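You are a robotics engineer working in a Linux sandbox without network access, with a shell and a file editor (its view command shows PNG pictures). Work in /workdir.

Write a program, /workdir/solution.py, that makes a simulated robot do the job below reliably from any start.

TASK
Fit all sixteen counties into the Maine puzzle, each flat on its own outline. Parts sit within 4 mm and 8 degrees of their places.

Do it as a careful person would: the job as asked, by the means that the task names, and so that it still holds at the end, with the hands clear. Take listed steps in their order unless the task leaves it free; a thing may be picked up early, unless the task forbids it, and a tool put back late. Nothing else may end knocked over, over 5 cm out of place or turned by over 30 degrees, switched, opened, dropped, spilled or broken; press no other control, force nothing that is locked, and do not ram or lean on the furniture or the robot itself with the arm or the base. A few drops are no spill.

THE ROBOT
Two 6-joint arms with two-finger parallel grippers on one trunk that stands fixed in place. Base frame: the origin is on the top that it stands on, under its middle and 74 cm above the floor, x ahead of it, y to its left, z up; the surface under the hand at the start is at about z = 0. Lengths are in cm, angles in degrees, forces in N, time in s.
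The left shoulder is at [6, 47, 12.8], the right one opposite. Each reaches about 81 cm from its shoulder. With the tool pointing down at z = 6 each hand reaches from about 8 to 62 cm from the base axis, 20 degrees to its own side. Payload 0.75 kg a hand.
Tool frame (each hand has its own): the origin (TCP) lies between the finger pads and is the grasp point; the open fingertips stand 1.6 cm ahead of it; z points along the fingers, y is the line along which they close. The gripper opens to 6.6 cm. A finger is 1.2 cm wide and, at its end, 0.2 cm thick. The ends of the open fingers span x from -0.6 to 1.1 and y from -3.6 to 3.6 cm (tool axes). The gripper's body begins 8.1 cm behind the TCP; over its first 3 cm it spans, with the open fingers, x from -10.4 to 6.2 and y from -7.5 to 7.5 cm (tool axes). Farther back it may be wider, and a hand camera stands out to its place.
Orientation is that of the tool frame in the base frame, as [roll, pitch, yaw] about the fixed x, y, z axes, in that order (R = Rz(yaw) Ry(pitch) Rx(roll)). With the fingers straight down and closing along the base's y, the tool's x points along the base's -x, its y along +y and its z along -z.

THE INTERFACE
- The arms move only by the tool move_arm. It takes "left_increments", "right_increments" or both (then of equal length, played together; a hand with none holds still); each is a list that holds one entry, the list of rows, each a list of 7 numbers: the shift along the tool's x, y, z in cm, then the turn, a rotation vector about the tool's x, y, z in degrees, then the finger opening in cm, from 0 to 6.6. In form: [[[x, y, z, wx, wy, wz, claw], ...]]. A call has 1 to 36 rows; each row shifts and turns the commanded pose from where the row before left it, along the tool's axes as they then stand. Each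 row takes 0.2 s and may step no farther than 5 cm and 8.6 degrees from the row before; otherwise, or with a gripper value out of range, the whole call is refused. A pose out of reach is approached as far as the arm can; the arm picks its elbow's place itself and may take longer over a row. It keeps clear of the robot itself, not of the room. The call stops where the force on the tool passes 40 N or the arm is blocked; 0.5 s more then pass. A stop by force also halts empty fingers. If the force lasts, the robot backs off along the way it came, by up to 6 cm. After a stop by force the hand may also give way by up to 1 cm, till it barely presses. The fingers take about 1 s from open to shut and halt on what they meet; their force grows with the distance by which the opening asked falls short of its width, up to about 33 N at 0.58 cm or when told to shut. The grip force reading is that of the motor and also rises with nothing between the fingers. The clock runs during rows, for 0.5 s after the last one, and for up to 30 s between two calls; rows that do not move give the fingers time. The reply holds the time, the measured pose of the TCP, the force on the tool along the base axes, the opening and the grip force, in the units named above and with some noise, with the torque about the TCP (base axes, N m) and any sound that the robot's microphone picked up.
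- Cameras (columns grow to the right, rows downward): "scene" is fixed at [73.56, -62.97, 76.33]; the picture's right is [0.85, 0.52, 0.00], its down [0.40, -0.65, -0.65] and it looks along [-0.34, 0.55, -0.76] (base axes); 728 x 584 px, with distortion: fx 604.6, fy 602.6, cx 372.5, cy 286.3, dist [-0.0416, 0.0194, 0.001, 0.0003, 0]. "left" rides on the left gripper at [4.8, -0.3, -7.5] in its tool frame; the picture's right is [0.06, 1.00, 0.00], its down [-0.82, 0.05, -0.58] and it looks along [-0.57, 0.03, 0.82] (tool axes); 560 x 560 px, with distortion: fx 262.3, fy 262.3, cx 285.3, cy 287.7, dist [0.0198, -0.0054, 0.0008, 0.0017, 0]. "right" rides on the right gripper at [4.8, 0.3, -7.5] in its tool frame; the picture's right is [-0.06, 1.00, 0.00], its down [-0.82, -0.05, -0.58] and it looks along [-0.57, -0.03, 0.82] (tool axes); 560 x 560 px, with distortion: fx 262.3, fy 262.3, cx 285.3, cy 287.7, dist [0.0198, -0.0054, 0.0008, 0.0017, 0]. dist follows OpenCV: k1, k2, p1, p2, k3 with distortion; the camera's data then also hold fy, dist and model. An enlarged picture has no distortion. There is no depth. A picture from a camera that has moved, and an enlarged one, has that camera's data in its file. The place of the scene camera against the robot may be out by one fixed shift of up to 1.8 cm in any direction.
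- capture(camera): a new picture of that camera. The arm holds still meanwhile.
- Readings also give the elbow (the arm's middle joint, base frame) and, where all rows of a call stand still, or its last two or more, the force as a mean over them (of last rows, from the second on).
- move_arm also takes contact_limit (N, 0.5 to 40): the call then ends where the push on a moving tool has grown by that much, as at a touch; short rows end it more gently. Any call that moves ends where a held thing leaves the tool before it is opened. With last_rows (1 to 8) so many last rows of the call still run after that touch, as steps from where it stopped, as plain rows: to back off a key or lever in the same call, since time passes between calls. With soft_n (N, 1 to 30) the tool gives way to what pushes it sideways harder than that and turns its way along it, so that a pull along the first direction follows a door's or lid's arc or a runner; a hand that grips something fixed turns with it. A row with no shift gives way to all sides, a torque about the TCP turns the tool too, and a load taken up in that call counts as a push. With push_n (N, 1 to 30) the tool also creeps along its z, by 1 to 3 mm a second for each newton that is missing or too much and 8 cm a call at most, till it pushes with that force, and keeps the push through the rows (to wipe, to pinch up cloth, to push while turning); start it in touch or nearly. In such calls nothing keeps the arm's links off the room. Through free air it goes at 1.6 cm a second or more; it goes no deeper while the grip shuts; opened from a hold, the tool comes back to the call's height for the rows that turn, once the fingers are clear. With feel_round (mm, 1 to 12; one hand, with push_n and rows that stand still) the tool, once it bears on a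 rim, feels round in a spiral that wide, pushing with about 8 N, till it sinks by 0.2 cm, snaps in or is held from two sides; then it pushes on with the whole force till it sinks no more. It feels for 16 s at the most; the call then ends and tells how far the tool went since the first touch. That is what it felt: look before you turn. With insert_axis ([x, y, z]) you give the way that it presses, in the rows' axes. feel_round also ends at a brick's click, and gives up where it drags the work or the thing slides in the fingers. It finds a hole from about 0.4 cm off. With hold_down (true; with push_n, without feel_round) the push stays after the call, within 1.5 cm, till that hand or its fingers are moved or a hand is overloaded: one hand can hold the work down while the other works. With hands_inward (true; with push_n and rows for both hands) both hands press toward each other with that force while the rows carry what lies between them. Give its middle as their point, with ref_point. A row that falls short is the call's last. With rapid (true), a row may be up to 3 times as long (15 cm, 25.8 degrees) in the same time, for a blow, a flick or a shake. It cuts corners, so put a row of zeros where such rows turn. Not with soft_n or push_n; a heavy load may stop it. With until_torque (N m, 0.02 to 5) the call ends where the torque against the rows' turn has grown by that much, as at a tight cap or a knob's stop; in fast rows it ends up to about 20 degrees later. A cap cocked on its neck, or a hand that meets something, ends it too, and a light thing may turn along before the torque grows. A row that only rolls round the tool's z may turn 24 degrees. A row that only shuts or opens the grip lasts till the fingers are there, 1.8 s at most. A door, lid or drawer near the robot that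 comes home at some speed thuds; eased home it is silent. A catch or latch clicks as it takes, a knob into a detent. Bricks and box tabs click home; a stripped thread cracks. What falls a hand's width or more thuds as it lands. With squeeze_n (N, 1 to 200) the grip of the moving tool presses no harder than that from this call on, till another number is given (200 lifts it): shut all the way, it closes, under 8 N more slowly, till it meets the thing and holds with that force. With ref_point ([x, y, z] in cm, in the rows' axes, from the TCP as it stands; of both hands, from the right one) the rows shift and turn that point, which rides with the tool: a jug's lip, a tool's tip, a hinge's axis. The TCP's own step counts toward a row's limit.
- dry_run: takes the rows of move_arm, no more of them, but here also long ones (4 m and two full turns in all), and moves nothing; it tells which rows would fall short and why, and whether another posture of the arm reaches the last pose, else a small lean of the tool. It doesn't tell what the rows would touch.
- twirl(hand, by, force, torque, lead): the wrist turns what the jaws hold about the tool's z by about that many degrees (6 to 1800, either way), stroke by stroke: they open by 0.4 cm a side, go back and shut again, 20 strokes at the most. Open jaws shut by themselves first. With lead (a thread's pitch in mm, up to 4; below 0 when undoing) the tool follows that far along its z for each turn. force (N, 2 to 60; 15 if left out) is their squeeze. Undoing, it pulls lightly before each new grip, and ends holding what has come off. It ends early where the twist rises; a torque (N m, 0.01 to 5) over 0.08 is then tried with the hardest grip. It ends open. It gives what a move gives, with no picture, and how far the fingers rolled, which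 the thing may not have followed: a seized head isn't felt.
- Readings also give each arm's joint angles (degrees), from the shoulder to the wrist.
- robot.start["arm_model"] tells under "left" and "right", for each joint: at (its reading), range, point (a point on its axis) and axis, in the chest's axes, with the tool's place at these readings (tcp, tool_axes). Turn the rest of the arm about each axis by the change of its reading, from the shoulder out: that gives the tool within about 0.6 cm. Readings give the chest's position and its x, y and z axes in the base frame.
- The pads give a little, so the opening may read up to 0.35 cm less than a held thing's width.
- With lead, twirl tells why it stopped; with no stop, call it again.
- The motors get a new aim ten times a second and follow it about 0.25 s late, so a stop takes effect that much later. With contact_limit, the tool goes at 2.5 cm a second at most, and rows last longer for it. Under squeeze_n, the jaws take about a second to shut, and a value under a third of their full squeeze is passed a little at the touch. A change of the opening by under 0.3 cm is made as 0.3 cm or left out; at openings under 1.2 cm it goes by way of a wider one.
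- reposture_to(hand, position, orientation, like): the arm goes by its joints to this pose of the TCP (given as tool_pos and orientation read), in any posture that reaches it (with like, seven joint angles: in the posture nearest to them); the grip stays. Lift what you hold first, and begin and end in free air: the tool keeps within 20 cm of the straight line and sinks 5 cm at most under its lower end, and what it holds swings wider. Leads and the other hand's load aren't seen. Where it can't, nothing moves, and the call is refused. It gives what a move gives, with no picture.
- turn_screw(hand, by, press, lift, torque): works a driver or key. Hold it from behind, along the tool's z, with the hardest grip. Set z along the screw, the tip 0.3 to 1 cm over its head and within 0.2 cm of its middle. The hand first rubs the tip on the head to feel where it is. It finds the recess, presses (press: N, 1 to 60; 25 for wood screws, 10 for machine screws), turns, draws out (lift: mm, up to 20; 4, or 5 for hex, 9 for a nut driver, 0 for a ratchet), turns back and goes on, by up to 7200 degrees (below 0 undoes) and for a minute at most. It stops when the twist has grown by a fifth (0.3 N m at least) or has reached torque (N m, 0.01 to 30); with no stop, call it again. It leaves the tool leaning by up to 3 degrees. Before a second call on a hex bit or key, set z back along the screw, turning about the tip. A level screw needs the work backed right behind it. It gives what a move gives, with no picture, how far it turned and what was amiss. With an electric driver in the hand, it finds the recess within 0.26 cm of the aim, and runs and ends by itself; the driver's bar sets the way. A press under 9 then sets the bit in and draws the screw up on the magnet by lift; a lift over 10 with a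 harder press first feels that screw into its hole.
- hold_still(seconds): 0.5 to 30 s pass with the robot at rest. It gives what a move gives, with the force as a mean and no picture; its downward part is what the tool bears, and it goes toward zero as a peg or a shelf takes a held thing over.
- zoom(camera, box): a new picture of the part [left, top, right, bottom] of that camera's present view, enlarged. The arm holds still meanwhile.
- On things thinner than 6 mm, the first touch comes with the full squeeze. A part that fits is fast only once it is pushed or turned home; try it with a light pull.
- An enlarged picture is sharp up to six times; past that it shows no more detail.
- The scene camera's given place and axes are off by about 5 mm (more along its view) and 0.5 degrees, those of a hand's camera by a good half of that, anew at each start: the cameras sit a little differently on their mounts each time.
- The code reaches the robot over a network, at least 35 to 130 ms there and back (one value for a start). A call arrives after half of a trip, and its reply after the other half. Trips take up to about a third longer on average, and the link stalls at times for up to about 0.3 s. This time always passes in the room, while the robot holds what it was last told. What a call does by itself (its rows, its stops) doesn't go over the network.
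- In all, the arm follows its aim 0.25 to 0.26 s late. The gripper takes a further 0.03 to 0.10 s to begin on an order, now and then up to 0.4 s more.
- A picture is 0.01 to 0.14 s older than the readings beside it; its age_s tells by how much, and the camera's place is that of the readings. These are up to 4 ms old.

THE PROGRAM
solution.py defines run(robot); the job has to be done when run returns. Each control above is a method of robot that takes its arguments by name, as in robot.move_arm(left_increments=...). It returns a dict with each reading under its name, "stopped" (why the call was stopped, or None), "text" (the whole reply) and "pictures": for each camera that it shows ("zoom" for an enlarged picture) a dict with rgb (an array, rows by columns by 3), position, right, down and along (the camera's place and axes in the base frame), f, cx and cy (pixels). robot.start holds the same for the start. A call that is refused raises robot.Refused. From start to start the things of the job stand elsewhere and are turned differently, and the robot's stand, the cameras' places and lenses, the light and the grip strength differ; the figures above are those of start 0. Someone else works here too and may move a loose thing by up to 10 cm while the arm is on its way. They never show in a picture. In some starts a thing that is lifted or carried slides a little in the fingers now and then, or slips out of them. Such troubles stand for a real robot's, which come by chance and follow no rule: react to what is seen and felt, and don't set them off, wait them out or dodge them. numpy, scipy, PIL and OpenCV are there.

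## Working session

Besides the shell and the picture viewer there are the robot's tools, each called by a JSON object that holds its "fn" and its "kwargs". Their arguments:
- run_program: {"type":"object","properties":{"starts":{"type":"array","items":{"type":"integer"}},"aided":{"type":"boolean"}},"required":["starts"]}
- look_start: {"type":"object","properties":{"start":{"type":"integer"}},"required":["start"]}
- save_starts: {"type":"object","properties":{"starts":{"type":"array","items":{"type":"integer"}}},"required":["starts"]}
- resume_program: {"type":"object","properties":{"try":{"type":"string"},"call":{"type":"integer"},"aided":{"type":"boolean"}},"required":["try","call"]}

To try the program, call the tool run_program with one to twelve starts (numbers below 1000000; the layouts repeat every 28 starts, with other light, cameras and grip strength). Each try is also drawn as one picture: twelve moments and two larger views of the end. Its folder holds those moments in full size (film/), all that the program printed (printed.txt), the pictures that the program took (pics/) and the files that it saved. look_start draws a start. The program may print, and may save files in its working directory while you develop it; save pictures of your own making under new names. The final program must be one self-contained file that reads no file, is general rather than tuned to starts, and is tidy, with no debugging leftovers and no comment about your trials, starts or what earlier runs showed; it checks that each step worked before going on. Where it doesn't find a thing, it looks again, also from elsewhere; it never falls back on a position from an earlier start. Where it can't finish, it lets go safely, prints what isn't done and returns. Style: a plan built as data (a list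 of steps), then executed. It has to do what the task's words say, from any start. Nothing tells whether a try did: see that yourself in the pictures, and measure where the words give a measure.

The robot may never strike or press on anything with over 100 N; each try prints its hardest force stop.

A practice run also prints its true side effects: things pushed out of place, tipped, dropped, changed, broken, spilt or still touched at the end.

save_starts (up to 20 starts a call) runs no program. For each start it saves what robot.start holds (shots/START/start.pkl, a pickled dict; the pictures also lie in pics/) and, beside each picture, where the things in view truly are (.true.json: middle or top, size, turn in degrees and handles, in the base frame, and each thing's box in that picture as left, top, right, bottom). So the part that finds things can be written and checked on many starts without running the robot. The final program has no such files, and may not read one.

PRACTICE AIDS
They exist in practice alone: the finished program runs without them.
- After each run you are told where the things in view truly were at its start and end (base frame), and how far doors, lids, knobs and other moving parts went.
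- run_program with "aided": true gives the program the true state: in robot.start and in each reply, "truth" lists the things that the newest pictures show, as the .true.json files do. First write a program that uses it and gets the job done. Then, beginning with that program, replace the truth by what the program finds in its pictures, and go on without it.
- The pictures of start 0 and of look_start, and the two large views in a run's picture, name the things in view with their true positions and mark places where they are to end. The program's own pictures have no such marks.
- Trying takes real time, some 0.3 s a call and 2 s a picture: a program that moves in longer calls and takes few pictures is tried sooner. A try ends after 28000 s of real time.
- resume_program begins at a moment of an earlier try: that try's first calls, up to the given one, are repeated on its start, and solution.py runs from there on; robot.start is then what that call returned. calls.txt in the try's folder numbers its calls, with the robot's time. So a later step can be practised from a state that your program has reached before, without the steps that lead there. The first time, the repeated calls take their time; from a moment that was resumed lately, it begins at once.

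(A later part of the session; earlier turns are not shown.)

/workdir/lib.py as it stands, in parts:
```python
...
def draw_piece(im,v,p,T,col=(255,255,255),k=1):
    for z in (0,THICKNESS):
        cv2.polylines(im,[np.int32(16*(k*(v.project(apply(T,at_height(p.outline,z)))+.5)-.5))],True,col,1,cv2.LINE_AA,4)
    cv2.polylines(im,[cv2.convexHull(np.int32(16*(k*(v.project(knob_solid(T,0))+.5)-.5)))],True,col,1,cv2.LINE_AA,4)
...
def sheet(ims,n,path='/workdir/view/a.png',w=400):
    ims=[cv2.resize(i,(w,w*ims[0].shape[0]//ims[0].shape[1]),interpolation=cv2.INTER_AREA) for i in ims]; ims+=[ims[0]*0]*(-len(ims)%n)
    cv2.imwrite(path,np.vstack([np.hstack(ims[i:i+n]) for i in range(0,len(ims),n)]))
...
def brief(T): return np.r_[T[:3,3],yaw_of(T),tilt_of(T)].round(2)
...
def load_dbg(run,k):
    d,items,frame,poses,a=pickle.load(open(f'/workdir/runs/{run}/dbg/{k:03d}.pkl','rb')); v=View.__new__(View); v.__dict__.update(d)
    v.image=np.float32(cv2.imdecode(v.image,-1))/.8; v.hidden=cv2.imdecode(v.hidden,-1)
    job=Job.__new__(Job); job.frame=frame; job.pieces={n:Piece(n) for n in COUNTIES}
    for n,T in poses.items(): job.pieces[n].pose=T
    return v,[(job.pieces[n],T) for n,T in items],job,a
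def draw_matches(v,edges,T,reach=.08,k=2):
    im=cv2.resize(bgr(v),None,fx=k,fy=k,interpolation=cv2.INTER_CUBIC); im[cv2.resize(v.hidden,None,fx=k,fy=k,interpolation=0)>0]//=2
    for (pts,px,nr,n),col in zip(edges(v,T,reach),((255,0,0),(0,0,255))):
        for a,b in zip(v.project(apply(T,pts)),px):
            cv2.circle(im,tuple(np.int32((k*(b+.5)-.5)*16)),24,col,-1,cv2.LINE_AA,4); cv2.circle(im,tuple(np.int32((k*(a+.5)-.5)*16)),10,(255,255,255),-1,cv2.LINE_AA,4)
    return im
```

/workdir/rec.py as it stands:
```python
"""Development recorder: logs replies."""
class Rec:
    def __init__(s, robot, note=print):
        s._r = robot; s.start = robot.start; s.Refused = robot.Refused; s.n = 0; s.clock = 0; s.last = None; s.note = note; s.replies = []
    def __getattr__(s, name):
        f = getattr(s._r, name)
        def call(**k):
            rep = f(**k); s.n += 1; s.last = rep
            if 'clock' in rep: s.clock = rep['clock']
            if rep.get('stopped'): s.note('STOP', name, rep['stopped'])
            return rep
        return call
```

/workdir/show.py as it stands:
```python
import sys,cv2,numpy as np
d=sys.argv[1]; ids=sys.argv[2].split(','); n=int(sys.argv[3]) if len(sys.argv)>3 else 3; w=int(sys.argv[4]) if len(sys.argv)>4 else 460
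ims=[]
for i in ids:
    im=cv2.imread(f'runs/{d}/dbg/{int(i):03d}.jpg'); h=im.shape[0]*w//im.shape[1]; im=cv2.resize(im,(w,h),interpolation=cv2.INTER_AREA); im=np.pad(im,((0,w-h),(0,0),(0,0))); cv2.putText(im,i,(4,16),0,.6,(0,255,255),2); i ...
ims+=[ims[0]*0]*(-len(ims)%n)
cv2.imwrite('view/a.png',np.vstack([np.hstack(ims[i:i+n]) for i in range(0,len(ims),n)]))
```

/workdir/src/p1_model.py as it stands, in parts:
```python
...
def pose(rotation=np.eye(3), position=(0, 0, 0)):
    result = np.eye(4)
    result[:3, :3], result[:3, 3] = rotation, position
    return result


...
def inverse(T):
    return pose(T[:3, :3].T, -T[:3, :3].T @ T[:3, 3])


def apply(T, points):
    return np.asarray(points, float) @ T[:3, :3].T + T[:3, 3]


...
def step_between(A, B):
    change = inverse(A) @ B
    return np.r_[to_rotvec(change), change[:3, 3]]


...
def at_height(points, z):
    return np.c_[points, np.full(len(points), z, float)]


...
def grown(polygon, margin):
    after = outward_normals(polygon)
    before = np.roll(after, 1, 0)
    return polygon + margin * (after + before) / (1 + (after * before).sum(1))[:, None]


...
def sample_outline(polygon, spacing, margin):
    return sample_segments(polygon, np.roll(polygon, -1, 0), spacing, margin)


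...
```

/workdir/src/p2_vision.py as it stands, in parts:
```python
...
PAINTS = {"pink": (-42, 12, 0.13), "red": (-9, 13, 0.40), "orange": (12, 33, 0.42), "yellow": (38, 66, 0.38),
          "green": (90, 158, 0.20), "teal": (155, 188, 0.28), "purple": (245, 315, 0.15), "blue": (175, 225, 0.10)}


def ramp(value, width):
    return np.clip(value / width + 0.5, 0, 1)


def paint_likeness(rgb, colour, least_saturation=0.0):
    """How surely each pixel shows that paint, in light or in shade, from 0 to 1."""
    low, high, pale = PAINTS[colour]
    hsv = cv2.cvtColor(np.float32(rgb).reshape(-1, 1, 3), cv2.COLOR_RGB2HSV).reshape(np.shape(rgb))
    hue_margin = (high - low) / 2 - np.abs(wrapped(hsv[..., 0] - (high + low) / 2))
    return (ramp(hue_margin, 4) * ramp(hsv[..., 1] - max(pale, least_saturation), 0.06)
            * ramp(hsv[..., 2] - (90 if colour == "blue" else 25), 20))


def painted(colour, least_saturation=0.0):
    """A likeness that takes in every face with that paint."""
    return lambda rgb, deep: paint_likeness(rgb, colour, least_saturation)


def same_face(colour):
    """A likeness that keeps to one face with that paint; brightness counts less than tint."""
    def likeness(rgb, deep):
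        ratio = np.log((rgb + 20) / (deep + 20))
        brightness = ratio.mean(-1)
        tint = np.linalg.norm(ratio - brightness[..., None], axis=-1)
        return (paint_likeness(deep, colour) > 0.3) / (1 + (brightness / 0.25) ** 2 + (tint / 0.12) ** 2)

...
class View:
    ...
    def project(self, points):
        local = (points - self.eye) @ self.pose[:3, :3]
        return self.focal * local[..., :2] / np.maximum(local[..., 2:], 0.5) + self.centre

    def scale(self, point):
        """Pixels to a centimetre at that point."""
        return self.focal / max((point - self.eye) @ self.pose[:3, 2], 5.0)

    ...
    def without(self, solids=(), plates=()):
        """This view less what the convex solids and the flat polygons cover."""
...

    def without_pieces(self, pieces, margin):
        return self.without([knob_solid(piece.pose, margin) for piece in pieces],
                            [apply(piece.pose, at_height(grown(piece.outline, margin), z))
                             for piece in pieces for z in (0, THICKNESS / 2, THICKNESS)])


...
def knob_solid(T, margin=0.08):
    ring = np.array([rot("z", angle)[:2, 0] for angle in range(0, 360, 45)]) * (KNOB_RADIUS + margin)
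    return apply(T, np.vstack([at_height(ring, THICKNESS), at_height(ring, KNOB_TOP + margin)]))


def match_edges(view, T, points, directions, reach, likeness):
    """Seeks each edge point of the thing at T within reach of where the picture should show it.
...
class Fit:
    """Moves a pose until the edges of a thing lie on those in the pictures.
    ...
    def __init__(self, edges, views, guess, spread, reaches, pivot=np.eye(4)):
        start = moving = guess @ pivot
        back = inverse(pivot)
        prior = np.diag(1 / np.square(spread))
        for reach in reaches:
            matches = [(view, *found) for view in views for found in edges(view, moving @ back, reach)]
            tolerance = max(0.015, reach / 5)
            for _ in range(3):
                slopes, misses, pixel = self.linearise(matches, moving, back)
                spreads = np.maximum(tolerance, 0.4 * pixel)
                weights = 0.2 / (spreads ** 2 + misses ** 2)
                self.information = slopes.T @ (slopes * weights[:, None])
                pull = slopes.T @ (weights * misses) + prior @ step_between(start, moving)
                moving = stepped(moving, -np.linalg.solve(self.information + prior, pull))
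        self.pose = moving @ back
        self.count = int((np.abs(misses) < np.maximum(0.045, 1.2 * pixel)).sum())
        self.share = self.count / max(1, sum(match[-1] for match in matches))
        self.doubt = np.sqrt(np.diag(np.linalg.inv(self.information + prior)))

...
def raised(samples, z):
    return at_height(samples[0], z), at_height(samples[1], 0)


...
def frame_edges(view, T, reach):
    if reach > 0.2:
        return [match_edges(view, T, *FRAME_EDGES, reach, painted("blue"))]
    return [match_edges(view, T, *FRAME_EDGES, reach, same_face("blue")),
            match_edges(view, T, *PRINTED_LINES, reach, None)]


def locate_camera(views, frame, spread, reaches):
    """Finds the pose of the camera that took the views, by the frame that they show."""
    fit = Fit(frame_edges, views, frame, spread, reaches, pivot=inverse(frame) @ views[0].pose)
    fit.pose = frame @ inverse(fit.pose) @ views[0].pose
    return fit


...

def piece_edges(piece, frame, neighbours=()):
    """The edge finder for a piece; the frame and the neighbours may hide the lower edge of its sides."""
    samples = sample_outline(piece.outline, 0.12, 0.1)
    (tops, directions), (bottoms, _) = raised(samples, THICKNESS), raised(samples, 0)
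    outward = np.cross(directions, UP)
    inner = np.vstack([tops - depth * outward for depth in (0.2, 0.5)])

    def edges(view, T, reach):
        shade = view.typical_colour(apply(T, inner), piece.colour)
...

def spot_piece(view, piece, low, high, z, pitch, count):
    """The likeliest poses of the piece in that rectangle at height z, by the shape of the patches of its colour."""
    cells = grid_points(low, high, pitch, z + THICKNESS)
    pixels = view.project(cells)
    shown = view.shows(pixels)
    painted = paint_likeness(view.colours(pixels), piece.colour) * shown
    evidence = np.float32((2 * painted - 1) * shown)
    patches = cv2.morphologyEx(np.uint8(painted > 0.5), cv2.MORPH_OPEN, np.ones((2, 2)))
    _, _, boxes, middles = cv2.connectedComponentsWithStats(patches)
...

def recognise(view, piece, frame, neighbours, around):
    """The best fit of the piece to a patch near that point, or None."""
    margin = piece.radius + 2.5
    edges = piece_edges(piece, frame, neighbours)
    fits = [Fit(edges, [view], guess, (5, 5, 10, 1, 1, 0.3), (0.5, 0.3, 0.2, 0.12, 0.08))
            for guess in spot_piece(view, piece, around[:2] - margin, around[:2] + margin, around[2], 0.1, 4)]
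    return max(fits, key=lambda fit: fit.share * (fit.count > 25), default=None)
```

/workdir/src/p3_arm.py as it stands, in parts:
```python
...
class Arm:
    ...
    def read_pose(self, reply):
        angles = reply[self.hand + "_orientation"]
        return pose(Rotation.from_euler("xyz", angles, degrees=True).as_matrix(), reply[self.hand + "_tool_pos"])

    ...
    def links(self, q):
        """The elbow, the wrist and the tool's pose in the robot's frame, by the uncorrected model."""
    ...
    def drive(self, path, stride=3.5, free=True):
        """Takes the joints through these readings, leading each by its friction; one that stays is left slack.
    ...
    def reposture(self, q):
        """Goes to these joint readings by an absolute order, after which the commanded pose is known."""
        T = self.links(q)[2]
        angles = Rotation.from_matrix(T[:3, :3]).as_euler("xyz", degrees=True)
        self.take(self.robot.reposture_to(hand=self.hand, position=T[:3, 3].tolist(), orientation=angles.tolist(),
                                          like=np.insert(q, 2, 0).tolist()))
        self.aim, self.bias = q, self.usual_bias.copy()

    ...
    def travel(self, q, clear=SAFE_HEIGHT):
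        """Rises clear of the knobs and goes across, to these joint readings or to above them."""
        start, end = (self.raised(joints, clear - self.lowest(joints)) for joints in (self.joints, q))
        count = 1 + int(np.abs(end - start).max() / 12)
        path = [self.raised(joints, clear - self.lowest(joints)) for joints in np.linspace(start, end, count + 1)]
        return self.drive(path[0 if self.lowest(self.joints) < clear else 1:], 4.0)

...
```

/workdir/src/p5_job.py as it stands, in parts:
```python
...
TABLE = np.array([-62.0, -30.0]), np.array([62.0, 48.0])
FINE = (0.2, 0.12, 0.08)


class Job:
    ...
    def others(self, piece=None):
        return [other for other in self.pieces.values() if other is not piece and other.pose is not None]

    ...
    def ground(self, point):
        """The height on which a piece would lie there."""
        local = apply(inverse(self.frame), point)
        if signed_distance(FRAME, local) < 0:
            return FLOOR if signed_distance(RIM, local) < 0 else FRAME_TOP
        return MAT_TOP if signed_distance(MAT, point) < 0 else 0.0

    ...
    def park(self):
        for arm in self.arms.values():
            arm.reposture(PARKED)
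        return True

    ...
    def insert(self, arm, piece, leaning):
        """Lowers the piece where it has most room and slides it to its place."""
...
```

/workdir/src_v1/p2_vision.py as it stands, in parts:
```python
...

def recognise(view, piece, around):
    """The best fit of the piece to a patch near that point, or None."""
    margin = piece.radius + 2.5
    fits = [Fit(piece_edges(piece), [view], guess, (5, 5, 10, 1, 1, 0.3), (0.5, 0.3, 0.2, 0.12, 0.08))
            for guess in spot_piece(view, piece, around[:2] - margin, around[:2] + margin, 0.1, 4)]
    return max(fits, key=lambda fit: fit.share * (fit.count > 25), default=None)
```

```bash
cd /workdir && ls -l --time-style=full-iso runs/019_start12/log.txt runs/019_start4/log.txt runs/019_start7/log.txt | awk '{print $7,$9}'; sed -n 390,400p runs/019_start12/log.txt | cut -c1-170; echo; grep -A22 "===== York 0" runs/019_start1/log.txt | tail -12 | cut -c1-170; echo; grep -B3 -A6 "STOP" runs/019_start7/log.txt | head -24 | cut -c1-170
```

```text
15:34:58.814125399 runs/019_start12/log.txt
15:32:00.937557602 runs/019_start4/log.txt
15:28:52.856967496 runs/019_start7/log.txt
[368] frame 211 1.01 [-0.01 0.  -0. ] 
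[369] camera 47 0.98 [ 0.06 0.09 -0.05 -0.03 -0.02 0. ] doubt [0.22 0.3 0.25 0.06 0.08 0.04] 
[369] BACK 
[371] resight Piscataquis 114 1.0 [ 0.37 1.5 -0.13 -0.02 0.01 0.01] doubt [0.43 1.2 0.13 0.01 0.01 0.04]  <118>
[378] identify Piscataquis scene (215, 0.73, array([-23.53,   5.8 ,   0.43, -68.18,   2.13]))  <119>
[378] ===== Piscataquis 1 right lean 10 cost 0.6 False 
[380] identify Piscataquis right (156, 1.0, array([-23.45,   5.56,   0.67, -68.47,   1.21]))  <120>
[382] resight Piscataquis 146 1.0 [ 0.2  0.35 -0.03 -0.01 -0.  -0.02] doubt [0.31 1.38 0.1 0.01 0.01 0.04]  <121>
[383] at grasp [-0.19 0.2  0.09 -0.12 -0.02 0.07] 
[384] width 0.93 
[384] way in [-0.23 -0.05] [-0.1  0.02] 0.08 

[125] piece 114 0.85 vs home [-2.22 0.83 -0.4  0.28 0.66 1.29] change [-2.57 0.13 -0.62 0.  -0.07 0.1 ] doubt [0.95 0.98 0.28 0.01 0.01 0.03]  <25>
[125]  <26>
[128] hover [ 1.49 -0.49 -0.26 -0.08 0.02 -0.15] 
[129] lowered [ 0.14 -0.2  0.03 0.01 -0.03 -0.11] 
[130] frame 135 0.99 [-0. 0. 0.] 
[131] camera 68 1.0 [-0.05 -0.1 -0.08 0.02 -0.05 -0.01] doubt [0.2 0.28 0.11 0.06 0.05 0.02] 
[131]    single 32 0.94 [ 0.01 0.15 -0.03 0.3  0.81 0.16] 
[131]    single 18 0.24 [ 0.25 1.1 -0.09 0.56 0.54 0.03] 
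[131] piece 37 0.29 vs home [-0.72 1.24 -0.13 0.37 0.68 0.2 ] change [-0.57 1.17 -0.15 0.1 -0.11 0.1 ] doubt [1.44 1.48 0.5 0.03 0.03 0.05]  <27>
[131]  <28>
[131] BACK 
[134] resight York 36 0.97 [ 0.9  0.35 1.49 -0.  0.07 0.11] doubt [2.88 2.94 0.73 0.04 0.03 0.09]  <29>

[204] identify York scene (68, 0.51, array([ 0.08, 28.04,  0.01, -3.06,  4.11]))  <47>
[205] identify York scene (70, 0.52, array([ 0.08, 28.03,  0.01, -3.14,  4.58]))  <48>
[206] identify York scene (65, 0.48, array([ 0.07, 27.95,  0.03, -2.99,  3.18]))  <49>
[207] STOP move_arm stopped in row 3 (right hand): the arm was blocked (arm near the robot's body); the commanded pose is now the measured one 
[209] identify York right (122, 0.98, array([-0.04, 28.3 ,  0.28, -0.07,  1.08]))  <50>
[209] ===== York 4 right lean 28 cost 1.7 False 
[211] identify York right (144, 0.98, array([ 0.1 , 28.04,  0.03,  0.14,  0.47]))  <51>
[217] resight York 123 0.98 [ 0.83 0.14 -0.23 -0.16 0.15 0.22] doubt [0.39 0.62 0.22 0.05 0.06 0.07]  <52>
[223] at grasp [-38.2  40.48 85.15 11.39 -3.83 -7.75] 
[224] width 0.0 
--
[278] identify Cumberland scene (77, 0.6, array([-23.31,   3.8 ,   0.64,  73.8 ,   5.22]))  <68>
[279] identify Cumberland scene (77, 0.6, array([-23.3 ,   3.82,   0.63,  73.79,   5.34]))  <69>
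[280] identify Cumberland scene (79, 0.62, array([-23.3 ,   3.8 ,   0.64,  73.98,   5.5 ]))  <70>
[281] STOP move_arm stopped in row 4 (right hand): the arm was blocked (arm near the robot's body); the commanded pose is now the measured one 
[283] identify Cumberland right (140, 1.0, array([-23.28,   4.06,   0.64,  72.49,   0.26]))  <71>
[283] ===== Cumberland 1 right lean 28 cost 1.7 False 
[285] identify Cumberland right (140, 1.0, array([-23.29,   4.05,   0.67,  72.51,   0.18]))  <72>
[291] resight Cumberland 0 0.0 [0. 0. 0. 0. 0. 0.] doubt [3. 3. 5. 0.4 0.4 0.3]  <73>
[295] identify Cumberland scene (77, 0.6, array([-23.31,   3.8 ,   0.64,  73.92,   5.18]))  <74>
[296] identify Cumberland scene (76, 0.59, array([-23.3 ,   3.8 ,   0.65,  73.35,   5.34]))  <75>
```

```bash
cd /workdir && for r in 019_start12 019_start4 019_start1 019_start7; do echo $r; grep -B2 "BACK" runs/$r/log.txt | grep -v "BACK\|^--\|^\[[0-9]*\]  <" | awk '{print $2}' | sort | uniq -c | tr '\n' ' '; echo; grep " camera " runs/$r/log.txt | awk '$3<50||$4<0.5{n++} END{print "camera fails",n,"of",NR}'; grep " piece " runs/$r/log.txt | awk '$3<20||$4<0.5{n++} END{print "piece fails",n,"of",NR}'; grep -E "identify \w+ (left|right)" runs/$r/log.txt | tr -d '(,' | awk '$5=="None"||$5<25||$6<0.66{n++} END{print "identify fails",n,"of",NR}';  grep resight runs/$r/log.txt | awk '$4<20||$5<0.55{n++} END{print "resight fails",n,"of",NR}'; done
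```

```text
019_start12
     36 camera      36 frame 
camera fails 36 of 85
piece fails  of 49
identify fails  of 49
resight fails 9 of 134
019_start4
      8 camera       8 frame       1 piece 
camera fails 8 of 62
piece fails 1 of 54
identify fails 16 of 56
resight fails 1 of 76
019_start1
     10 camera      10 frame       8 piece 
camera fails 10 of 80
piece fails 7 of 70
identify fails 4 of 36
resight fails 1 of 77
019_start7
      8 camera       8 frame       1 piece 
camera fails 8 of 24
piece fails 1 of 16
identify fails 60 of 90
resight fails 12 of 47
```

```bash
cd /workdir && python3 - <<'EOF'
from lib import *
D,cam,cal=pickle.load(open('runs/019_start7/drives.pkl','rb'))
for n,h,q0,path,aim,q,free,load,b,ub in D:
    if h=='right' and 125<n<216: print(n,'from',q0.round(0),'to',path[-1].round(0),'got',q.round(0),len(path))
EOF
python3 show.py 019_start7 47,68,87 >/dev/null; cp view/a.png view/b.png; python3 show.py 019_start1 26,27,28; python3 -c "
import cv2,numpy as np; cv2.imwrite('/workdir/view/a.png',np.vstack([cv2.imread('/workdir/view/b.png')[:375],cv2.imread('/workdir/view/a.png')]))"
```

```text
133 from [ 62. -35. 125.   0.  75.  -0.] to [ 89.  26.  90. -31.  56. -97.] got [ 88.  24.  91. -30.  57. -94.] 9
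135 from [ 88.  24.  91. -30.  57. -94.] to [ 89.  26.  94. -34.  50. -90.] got [ 88.  24.  91. -30.  57. -94.] 1
136 from [ 88.  24.  91. -30.  57. -94.] to [ 89.  27.  91. -31.  53. -93.] got [ 88.  25.  88. -28.  59. -96.] 1
137 from [ 88.  25.  88. -28.  59. -96.] to [ 88.  25.  93. -30.  51. -95.] got [ 88.  25.  89. -27.  57. -98.] 1
138 from [ 88.  25.  89. -27.  57. -98.] to [ 88.  27.  91. -29.  54. -96.] got [ 88.  25.  88. -26.  59. -98.] 1
139 from [ 88.  25.  88. -26.  59. -98.] to [ 88.  25.  93. -29.  51. -97.] got [ 88.  24.  89. -25.  57. -99.] 1
141 from [ 88.  24.  89. -25.  57. -99.] to [ 90.  27.  97. -39.  47. -85.] got [ 88.  25.  91. -30.  55. -94.] 1
142 from [ 88.  25.  91. -30.  55. -94.] to [ 89.  28.  94. -34.  49. -90.] got [ 88.  25.  90. -26.  57. -98.] 1
143 from [ 88.  25.  90. -26.  57. -98.] to [ 88.  25.  99. -32.  43. -94.] got [  87.   23.   93.  -24.   52. -103.] 1
144 from [  87.   23.   93.  -24.   52. -103.] to [ 88.  27.  95. -31.  47. -96.] got [  87.   24.   91.  -23.   55. -103.] 1
145 from [  87.   24.   91.  -23.   55. -103.] to [ 88.  24. 100. -31.  41. -98.] got [  86.   22.   94.  -22.   50. -106.] 1
146 from [  86.   22.   94.  -22.   50. -106.] to [ 88.  26.  96. -30.  45. -98.] got [  86.   24.   92.  -22.   53. -106.] 1
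149 from [  86.   24.   92.  -23.   53. -106.] to [  86.   23.   92.  -22.   54. -106.] got [  85.   23.   85.  -17.   62. -111.] 1
150 from [  85.   23.   85.  -17.   62. -111.] to [ 62. -35. 125.   0.  75.   0.] got [ 59. -29. 111.   1.  88.   0.] 10
155 from [ 59. -29. 111.   1.  88.   0.] to [25.  0. 80.  0. 85.  0.] got [24.  8. 62. -2. 99.  1.] 3
157 from [24.  8. 62. -2. 99.  1.] to [ 62. -35. 125.   0.  75.   0.] got [ 60. -30. 112.   1.  87.   0.] 6
161 from [ 60. -30. 112.   1.  87.   0.] to [48. 10. 68.  0. 85.  0.] got [ 46.  20.  46.   0. 101.   0.] 4
164 from [ 46.  20.  46.   0. 101.   0.] to [ 91.  29.  86. -34.  63. -95.] got [ 50.  38.  16.  -3. 118. -10.] 8
166 from [ 50.  38.  16.  -3. 118. -10.] to [ 89.  28.  91. -32.  54. -93.] got [ 53.  33.  29. -10. 108.  -8.] 1
167 from [ 53.  33.  29. -10. 108.  -8.] to [ 82.  31.  79. -15. 108. -67.] got [51. 11. 67. 39. 73. 27.] 1
168 from [51. 11. 67. 39. 73. 27.] to [ 66.  -5. 140.  39.  29.  98.] got [ 69.  15.  65. -21.  52. 175.] 1
169 from [ 69.  15.  65. -21.  52. 175.] to [ 83.   6. 112. -21.  52. 214.] got [ 69.  17.  61. -20.  55. 175.] 1
170 from [ 69.  17.  61. -20.  55. 175.] to [ 83.   7. 111. -20.  55. 214.] got [ 69.  18.  58. -19.  59. 175.] 1
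173 from [ 69.  18.  58. -19.  59. 175.] to [ 62. -35. 125.   0.  75.   0.] got [ 70.  37.  12. -14.  77. 160.] 15
179 from [ 70.  37.  12. -14.  77. 160.] to [25.  0. 80.  0. 85.  0.] got [ 82.  12.  71. -17.  42. 146.] 14
182 from [ 82.  12.  71. -17.  42. 146.] to [ 62. -35. 125.   0.  75.   0.] got [ 74.  37.  14. -16.  77. 157.] 13
187 from [ 74.  37.  14. -16.  77. 157.] to [48. 10. 68.  0. 85.  0.] got [ 79.  13.  66. -16.  47. 140.] 14
190 from [ 79.  13.  66. -16.  47. 140.] to [ 62. -35. 125.   0.  75.   0.] got [ 74.  33.  17. -19.  82. 170.] 12
195 from [ 74.  33.  17. -19.  82. 170.] to [ 0.  5. 75.  0. 85.  0.] got [ 92.   6.  96. -29.  35. 163.] 15
199 from [ 92.   6.  96. -29.  35. 163.] to [ 89.  26.  90. -31.  57. -96.] got [ 79.  42.  15. -14.  78. 137.] 22
202 from [ 79.  42.  15. -14.  78. 137.] to [ 62. -35. 125.   0.  75.   0.] got [106. -13. 122.  -8.  45.  73.] 12
207 from [106. -13. 122.  -8.  45.  73.] to [25.  0. 80.  0. 85.  0.] got [105. -10. 119.  -9.  44.  75.] 7
210 from [105. -10. 119.  -9.  44.  75.] to [ 89.  25.  90. -29.  57. -97.] got [ 98.   4. 108. -18.  48.  -3.] 15
212 from [ 98.   4. 108. -18.  48.  -3.] to [ 89.  27.  91. -31.  54. -95.] got [ 98.   5. 108. -18.  48.  -3.] 1
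213 from [ 98.   5. 108. -18.  48.  -3.] to [ 91.  22. 102. -41.  48. -54.] got [102.   8. 104. -21.  55.  25.] 1
214 from [102.   8. 104. -21.  55.  25.] to [ 93.  22. 104. -44.  50. -42.] got [102.   8. 104. -21.  55.  25.] 1
215 from [102.   8. 104. -21.  55.  25.] to [ 93.  22. 104. -44.  50. -42.] got [102.   8. 104. -21.  55.  25.] 1
```

View /workdir/view/a.png

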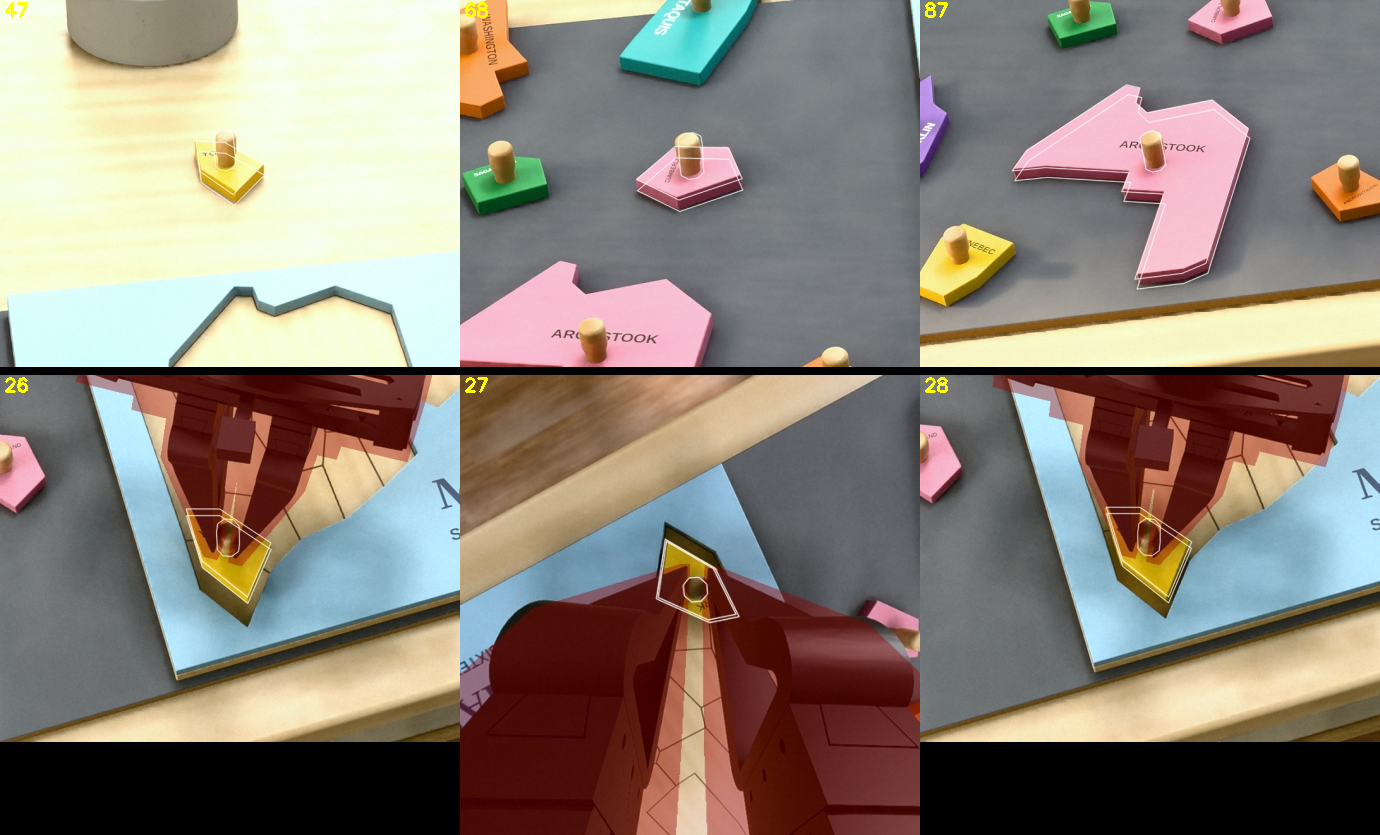

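```bash
cd /workdir && cat > t14.py <<'EOF'
from lib import *
import sys
for run in sys.argv[1:]:
    D,cam,cal=pickle.load(open(f'runs/{run}/drives.pkl','rb'))
    for h in ('right','left'):
        rows=[]
        for n,hand,q,aim,model,fit,info,share,load in cam:
            if hand!=h or share<.85 or np.sqrt(np.diag(np.linalg.inv(info+1e-3*np.eye(6))))[3:].max()>.08: continue
            tip=np.array([0,1.6,11.]); rows.append(np.r_[n,load,q[2],apply(fit,tip)-apply(model,tip),step_between(model,fit)[:3]])
        R=np.array(rows)
        if len(R): print(run,h,len(R),'mean',R[:,3:].mean(0).round(2),'std',R[:,3:].std(0).round(2),'max',np.abs(R[:,3:6]).max(0).round(2))
        if run.endswith('t4') and h=='right': print(R[:16].round(2))
EOF
python3 t14.py 019_start12 019_start4 019_start1 019_start7
cat > t15.py <<'EOF'
from lib import *
ims=[]
for run,k in (('019_start7',68),('019_start7',47),('019_start7',87)):
    v,items,job,a=load_dbg(run,k); p,T=items[0]
    around=np.r_[T[:2,3],job.ground(T[:3,3])]; m=p.radius+2.5
    e=piece_edges(p,job.frame,[])
    G=spot_piece(v,p,around[:2]-m,around[:2]+m,around[2],.1,4); print([brief(g) for g in G])
    c=v.project(T[:3,3]).astype(int); x0,y0=np.maximum(c-110,0)
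    for reach,TT in ((.5,G[0]),(.08,T)):
        im=draw_matches(v,e,TT,reach); ims.append(im[2*y0:2*y0+440,2*x0:2*x0+440])
    ims.append(cv2.resize(np.uint8(np.dstack([255*paint_likeness(v.image,p.colour)]*3))[y0:y0+220,x0:x0+220],(440,440)))
sheet(ims,3,w=400)
EOF
python3 t15.py
```

```text
019_start12 right 20 mean [ 0.03 -0.02 -0.02 -0.05  0.    0.02] std [0.01 0.01 0.02 0.04 0.04 0.04] max [0.04 0.04 0.04]
019_start12 left 17 mean [-0.01 -0.04  0.01  0.03  0.02  0.03] std [0.02 0.02 0.01 0.04 0.04 0.04] max [0.04 0.07 0.03]
019_start4 right 22 mean [ 0.09 -0.1   0.04  0.03 -0.2  -0.04] std [0.04 0.16 0.04 0.11 0.16 0.06] max [0.18 0.51 0.14]
[[ 119.      1.     34.66    0.08   -0.1     0.08   -0.02   -0.17    0.04]
 [ 124.      1.     26.03    0.14   -0.51    0.14    0.09   -0.13   -0.03]
 [ 131.      0.     26.34    0.13   -0.48    0.14   -0.06   -0.16   -0.07]
 [ 171.      1.     35.34    0.13    0.02    0.04   -0.13   -0.26   -0.03]
 [ 175.      1.     30.81    0.11   -0.16    0.07   -0.17   -0.32   -0.04]
 [ 182.      0.     25.82    0.18   -0.4     0.07   -0.17   -0.41   -0.17]
 [ 199.      1.     39.47    0.     -0.02    0.      0.02    0.08    0.03]
 [ 204.      1.     41.87    0.02   -0.      0.02    0.07    0.09    0.05]
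 [ 210.      0.     44.46    0.04   -0.01    0.03   -0.02    0.16    0.06]
 [ 348.      1.     41.8     0.04   -0.03    0.01    0.09   -0.02   -0.01]
 [ 368.      0.     42.89    0.06   -0.04    0.02    0.09   -0.04   -0.02]
 [1021.      1.     35.42    0.08    0.01    0.07   -0.13   -0.36   -0.18]
 [1026.      1.     31.43    0.07   -0.1     0.05    0.03   -0.37   -0.17]
 [1033.      0.     28.21    0.12   -0.22    0.09   -0.01   -0.19   -0.06]
 [1108.      1.     45.82    0.08   -0.01    0.01    0.13   -0.28   -0.06]
 [1132.      1.     41.39    0.08   -0.      0.03    0.15   -0.33   -0.06]]
019_start4 left 35 mean [-0.   -0.02 -0.01 -0.   -0.   -0.06] std [0.02 0.01 0.02 0.04 0.07 0.07] max [0.04 0.05 0.05]
019_start1 right 10 mean [ 0.03 -0.04 -0.   -0.11 -0.08  0.  ] std [0.03 0.09 0.04 0.19 0.18 0.1 ] max [0.1  0.31 0.08]
019_start1 left 30 mean [-0.02 -0.03  0.   -0.02  0.05 -0.  ] std [0.02 0.02 0.03 0.07 0.07 0.07] max [0.06 0.06 0.16]
019_start7 left 14 mean [-0.01 -0.04 -0.   -0.06 -0.02  0.02] std [0.02 0.02 0.01 0.07 0.07 0.06] max [0.05 0.07 0.02]
[array([-23.3,   3.8,   0.6,  75. ,   0. ]), array([-23.5,   3.9,   0.6, -85. ,   0. ]), array([ -23.5,    3.8,    0.6, -125. ,    0. ]), array([-23.4,   3.9,   0.6, 115. ,   0. ])]
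[array([ 0.01, 27.97,  0.  ,  0.  ,  0.  ]), array([ -0.09,  28.87,   0.  , 145.  ,   0.  ]), array([  0.41,  27.37,   0.  , 175.  ,   0.  ]), array([   0.11,   28.27,    0.  , -155.  ,    0.  ])]
[array([-27.31,  -7.62,   0.6 , -15.  ,   0.  ])]
```

View /workdir/view/a.png

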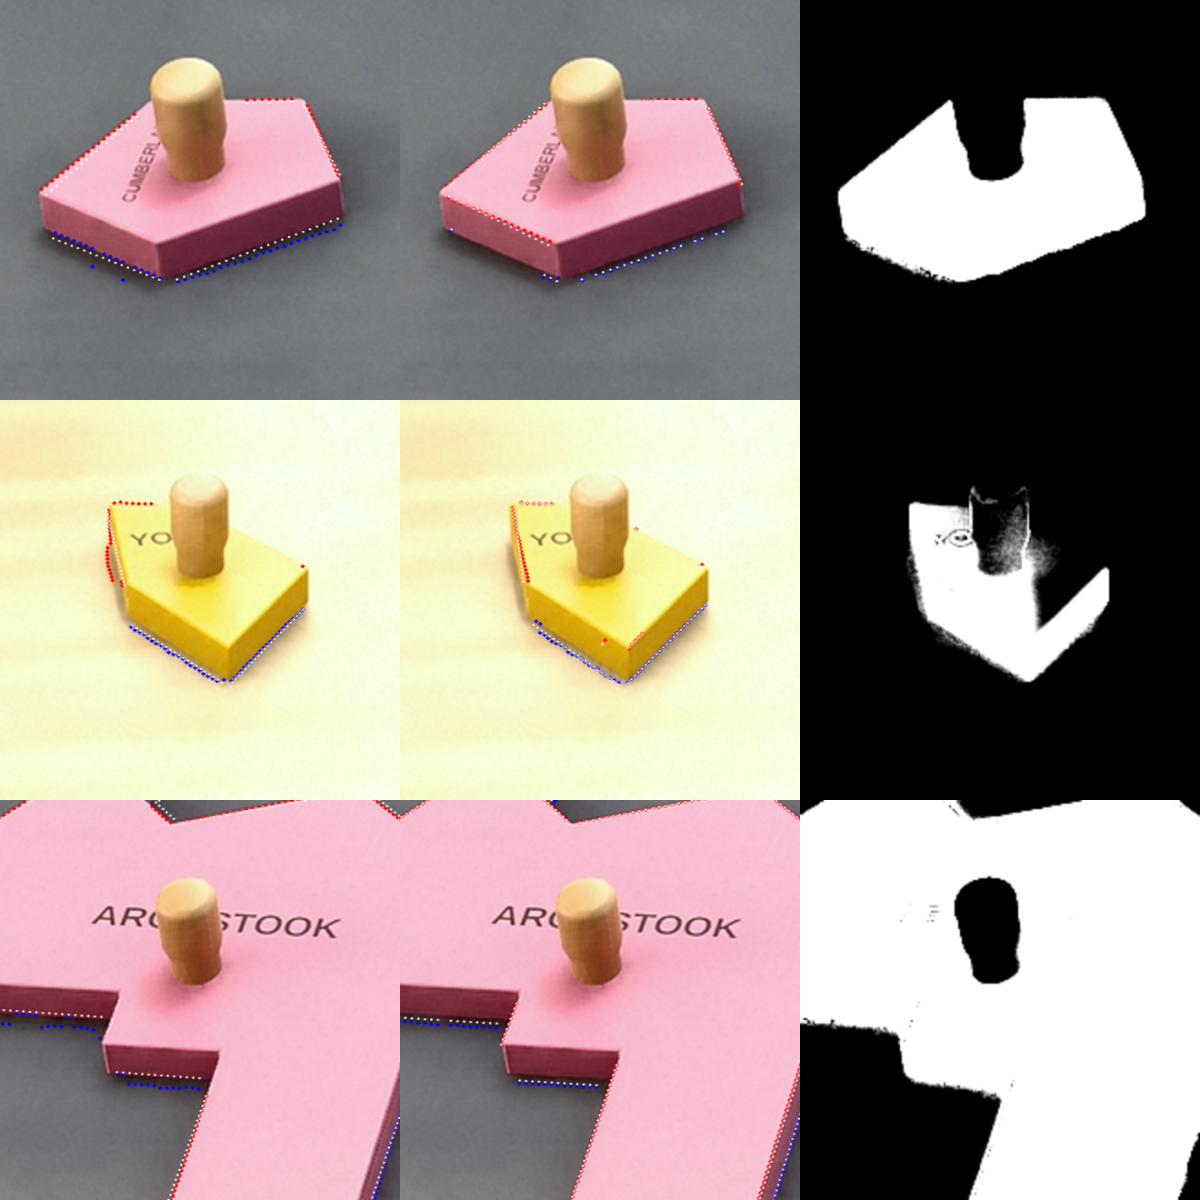

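```bash
cd /workdir && python3 - <<'EOF'
s=open('src/p2_vision.py').read()
a=s.index('def piece_edges('); b=s.index('def spot_piece(')
s=s[:a]+'''def piece_edges(piece):
    """The edge finder for the top of a piece."""
    edge = raised(sample_outline(piece.outline, 0.12, 0.1), THICKNESS)

    def edges(view, T, reach):
        view = view.without([knob_solid(T, 0.08 + reach / 3)])
        return [match_edges(view, T, *edge, reach, same_face(piece.colour))]

    return edges


def puzzle_edges(pieces, frame):
    """The edge finder for the frame together with the pieces that lie in it."""
    def edges(view, T, reach):
        placed = [(piece, T @ inverse(frame) @ piece.pose) for piece in pieces]
        found = frame_edges(view.without_pieces(placed, 0.1 + reach / 2), T, reach)
        for piece, place in placed:
            for points, *rest in piece_edges(piece)(view, place, reach):
                found.append((apply(inverse(T) @ place, points), *rest))
        return found

    return edges


'''+s[b:]
a=s.index('def recognise(')
s=s[:a]+'''def recognise(view, piece, around):
    """The best fit of the piece to a patch near that point, or None."""
    margin = piece.radius + 2.5
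    fits = [Fit(piece_edges(piece), [view], guess, (5, 5, 10, 1, 1, 0.3), (0.5, 0.35, 0.25) + FINE)
            for guess in spot_piece(view, piece, around[:2] - margin, around[:2] + margin, around[2], 0.1, 4)]
    return max(fits, key=lambda fit: fit.share * (fit.count > 20), default=None)
'''
s=s.replace('''    def without_pieces(self, pieces, margin):
        return self.without([knob_solid(piece.pose, margin) for piece in pieces],
                            [apply(piece.pose, at_height(grown(piece.outline, margin), z))
                             for piece in pieces for z in (0, THICKNESS / 2, THICKNESS)])
''','''    def without_pieces(self, placed, margin):
        """This view less what the pieces cover, each given with its pose."""
        return self.without([knob_solid(T, margin) for _, T in placed],
                            [apply(T, at_height(grown(piece.outline, margin), z))
                             for piece, T in placed for z in (0, THICKNESS / 2, THICKNESS)])
''')
s=s.replace('''def paint_likeness(rgb, colour, least_saturation=0.0):''','''def paint_likeness(rgb, colour, fading=1.0):''').replace('ramp(hsv[..., 1] - max(pale, least_saturation), 0.06)','ramp(hsv[..., 1] - fading * pale, 0.06)')
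s=s.replace('''def painted(colour, least_saturation=0.0):''','def painted(colour):').replace('paint_likeness(rgb, colour, least_saturation)','paint_likeness(rgb, colour)')
s=s.replace('(paint_likeness(deep, colour) > 0.3)','(paint_likeness(deep, colour, 0.6) > 0.3)')
s=s.replace('''"purple": (245, 315, 0.15), "blue": (175, 225, 0.10)}
''','''"purple": (245, 315, 0.15), "blue": (175, 225, 0.10)}
FINE = (0.18, 0.12, 0.08)
''')
s=s.replace('''def locate_camera(views, frame, spread, reaches):
    """Finds the pose of the camera that took the views, by the frame that they show."""
    fit = Fit(frame_edges,''','''def locate_camera(views, frame, spread, reaches, edges=frame_edges):
    """Finds the pose of the camera that took the views, by the frame that they show."""
    fit = Fit(edges,''')
s=s.replace('''        self.share = self.count / max(1, sum(match[-1] for match in matches))
''','''        self.in_view = sum(match[-1] for match in matches)
        self.share = self.count / max(1, self.in_view)
''')
open('src/p2_vision.py','w').write(s)
s=open('src/p5_job.py').read().replace("FINE = (0.2, 0.12, 0.08)\n","")
open('src/p5_job.py','w').write(s)
EOF
cat > t16.py <<'EOF'
from lib import *
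import sys,re
for run in sys.argv[1:]:
    out=[];seen=set()
    for l in open(f'runs/{run}/log.txt'):
        m=re.match(r'\[\d+\] identify (\w+) (\w+) (None|\((\d+), ([\d.]+)).*<(\d+)>',l)
        if not m or m[3]=='None': continue
        v,items,job,a=load_dbg(run,int(m[6])); p,T=items[0]
        key=(m[1],m[2],tuple(np.round(T[:2,3]/2)))
        if key in seen: continue
        seen.add(key)
        v=v.without([knob_solid(o.pose) for o in job.others(p) if np.linalg.norm(o.pose[:2,3]-T[:2,3])>1.5])
        f=recognise(v,p,np.r_[T[:2,3],job.ground(T[:3,3])])
        if f is None or f.share<.88: out.append(f"{m[6]}:{m[1][:4]}/{m[2][0]} {m[5]}>{f and round(f.share,2)}")
    print(run,len(seen),' | '.join(out),flush=True)
EOF
export OMP_NUM_THREADS=1; python3 t16.py 019_start12 019_start4 > /tmp/o1 & python3 t16.py 019_start1 019_start7 > /tmp/o2; wait; cat /tmp/o1 /tmp/o2
```

```text
019_start12 37 7:Wald/s 0.59>0.57 | 12:Kenn/s 0.47>0.46 | 104:Peno/l 0.91>0.86
019_start4 46 7:Wald/s 0.57>0.57 | 14:Andr/s 0.8>0.85 | 19:Wald/r 0.78>0.83 | 20:York/l 0.83>0.8 | 59:Wash/r 0.74>0.84 | 89:Peno/l 0.87>0.84 | 162:Linc/l 0.96>0.83 | 183:Linc/l 0.83>0.78 | 218:Saga/l 0.64>0.58 | 234:Kenn/r 0.9>0.85 | 238:Kenn/s 0.43>0.53 | 241:Kenn/r 0.15>0.21 | 244:Kenn/l 0.28>0.32
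019_start1 40 9:Wald/s 0.44>0.47 | 15:Cumb/s 0.38>0.48 | 102:Wash/r 0.86>0.84 | 136:Wash/l 0.49>0.75 | 264:Linc/l 0.81>0.68
019_start7 35 7:Wald/s 0.47>0.54 | 17:Cumb/s 0.6>0.61 | 21:Wald/r 0.43>0.38 | 25:Wald/r 0.28>0.31 | 28:Wald/r 0.34>0.29 | 31:York/l 0.69>0.74 | 83:Cumb/l 0.52>0.48 | 117:Peno/l 0.76>0.85 | 159:Some/l 0.87>0.86 | 174:Some/l 0.86>0.85 | 201:Linc/l 0.83>0.82
```

```bash
cd /workdir && cat > t17.py <<'EOF'
from lib import *
import sys
ims=[]
for spec in sys.argv[1:]:
    run,k=spec.split(':'); v,items,job,a=load_dbg(run,int(k)); p,T=items[0]
    if a and a[0]=='identify':
        f=recognise(v,p,np.r_[T[:2,3],job.ground(T[:3,3])]); T=f.pose
    im=draw_matches(v,piece_edges(p),T,.08); draw_piece(im,v,p,T,(0,255,255),2) if len(sys.argv)<0 else 0
    c=np.clip(v.project(T[:3,3]).astype(int),0,v.size); r=int(max(60,min(270,1.15*p.radius*v.scale(T[:3,3]))))
    im=np.pad(im,((600,600),(600,600),(0,0))); im=cv2.resize(im[600+2*(c[1]-r):600+2*(c[1]+r),600+2*(c[0]-r):600+2*(c[0]+r)],(400,400),interpolation=cv2.INTER_AREA)
    cv2.putText(im,spec[4:]+' '+p.name[:5],(4,16),0,.55,(0,255,0),2); ims.append(im)
sheet(ims,4,w=340)
EOF
python3 t17.py 019_start4:19 019_start4:218 019_start4:238 019_start4:244 019_start1:136 019_start1:264 019_start7:17 019_start7:21 019_start7:31 019_start7:83 019_start7:28 019_start12:7
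```

```text
(no output)
```

View /workdir/view/a.png

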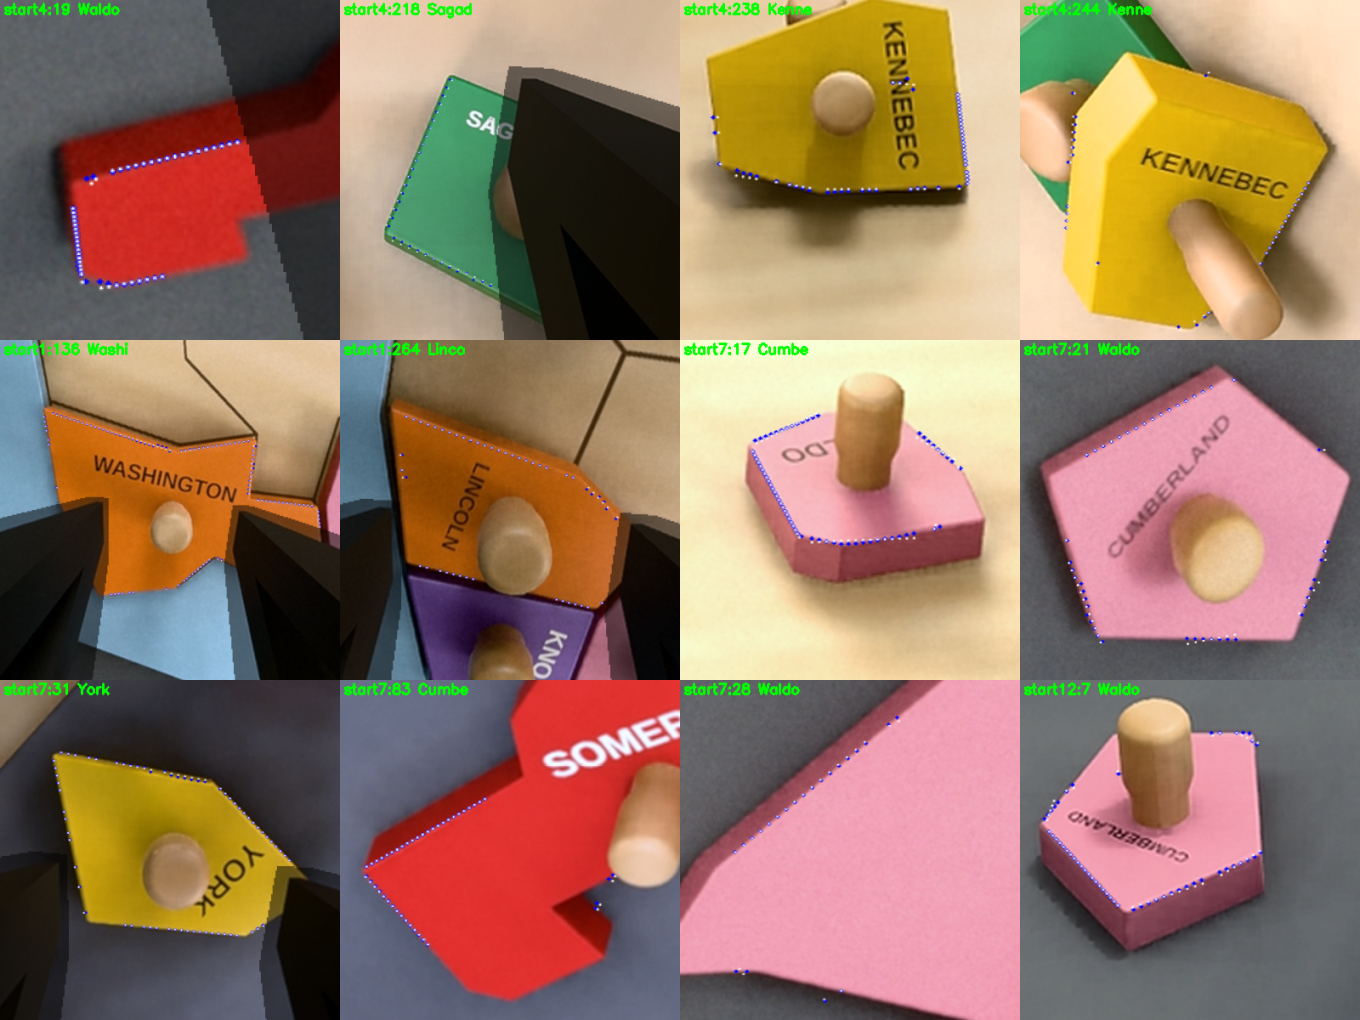

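```bash
cd /workdir && cp solution.py dev_solution.py && cat > solution.py <<'EOF'
import sys; sys.path.insert(0,'/workdir')
from lib import *
from rec import Rec
def run(robot):
    r=Rec(robot); job=Job(r); job.park(); a=job.arms['right']
    def show(t):
        q=np.delete(r.last['right_joint angles'],2)
        print(t,'aim',a.aim.round(1),'q',q,'read-FK',(a.read_pose(r.last)[:3,3]-a.links(q)[2][:3,3]).round(2),'chest',r.last['chest position'],'elbow',(r.last['right_elbow']-a.links(q)[0]).round(2))
    for e in (45,35,30,26,22,26,35,45):
        a.drive([np.array([40,66-e*.5-2,e,0,55,150.])]); show(e)
    a.travel(PARKED); show('park')
    for w in (75,80,85,89):
        a.travel(np.array([w,22,90,-31,56,-97.])); show(w); 
    print(r.last['text'][:1200])
    a.travel(PARKED); show('park'); print(r.last['text'][:300])
    a.reposture(a.joints); show('sync'); a.travel(PARKED); show('park')
EOF
```

```text
(no output)
```

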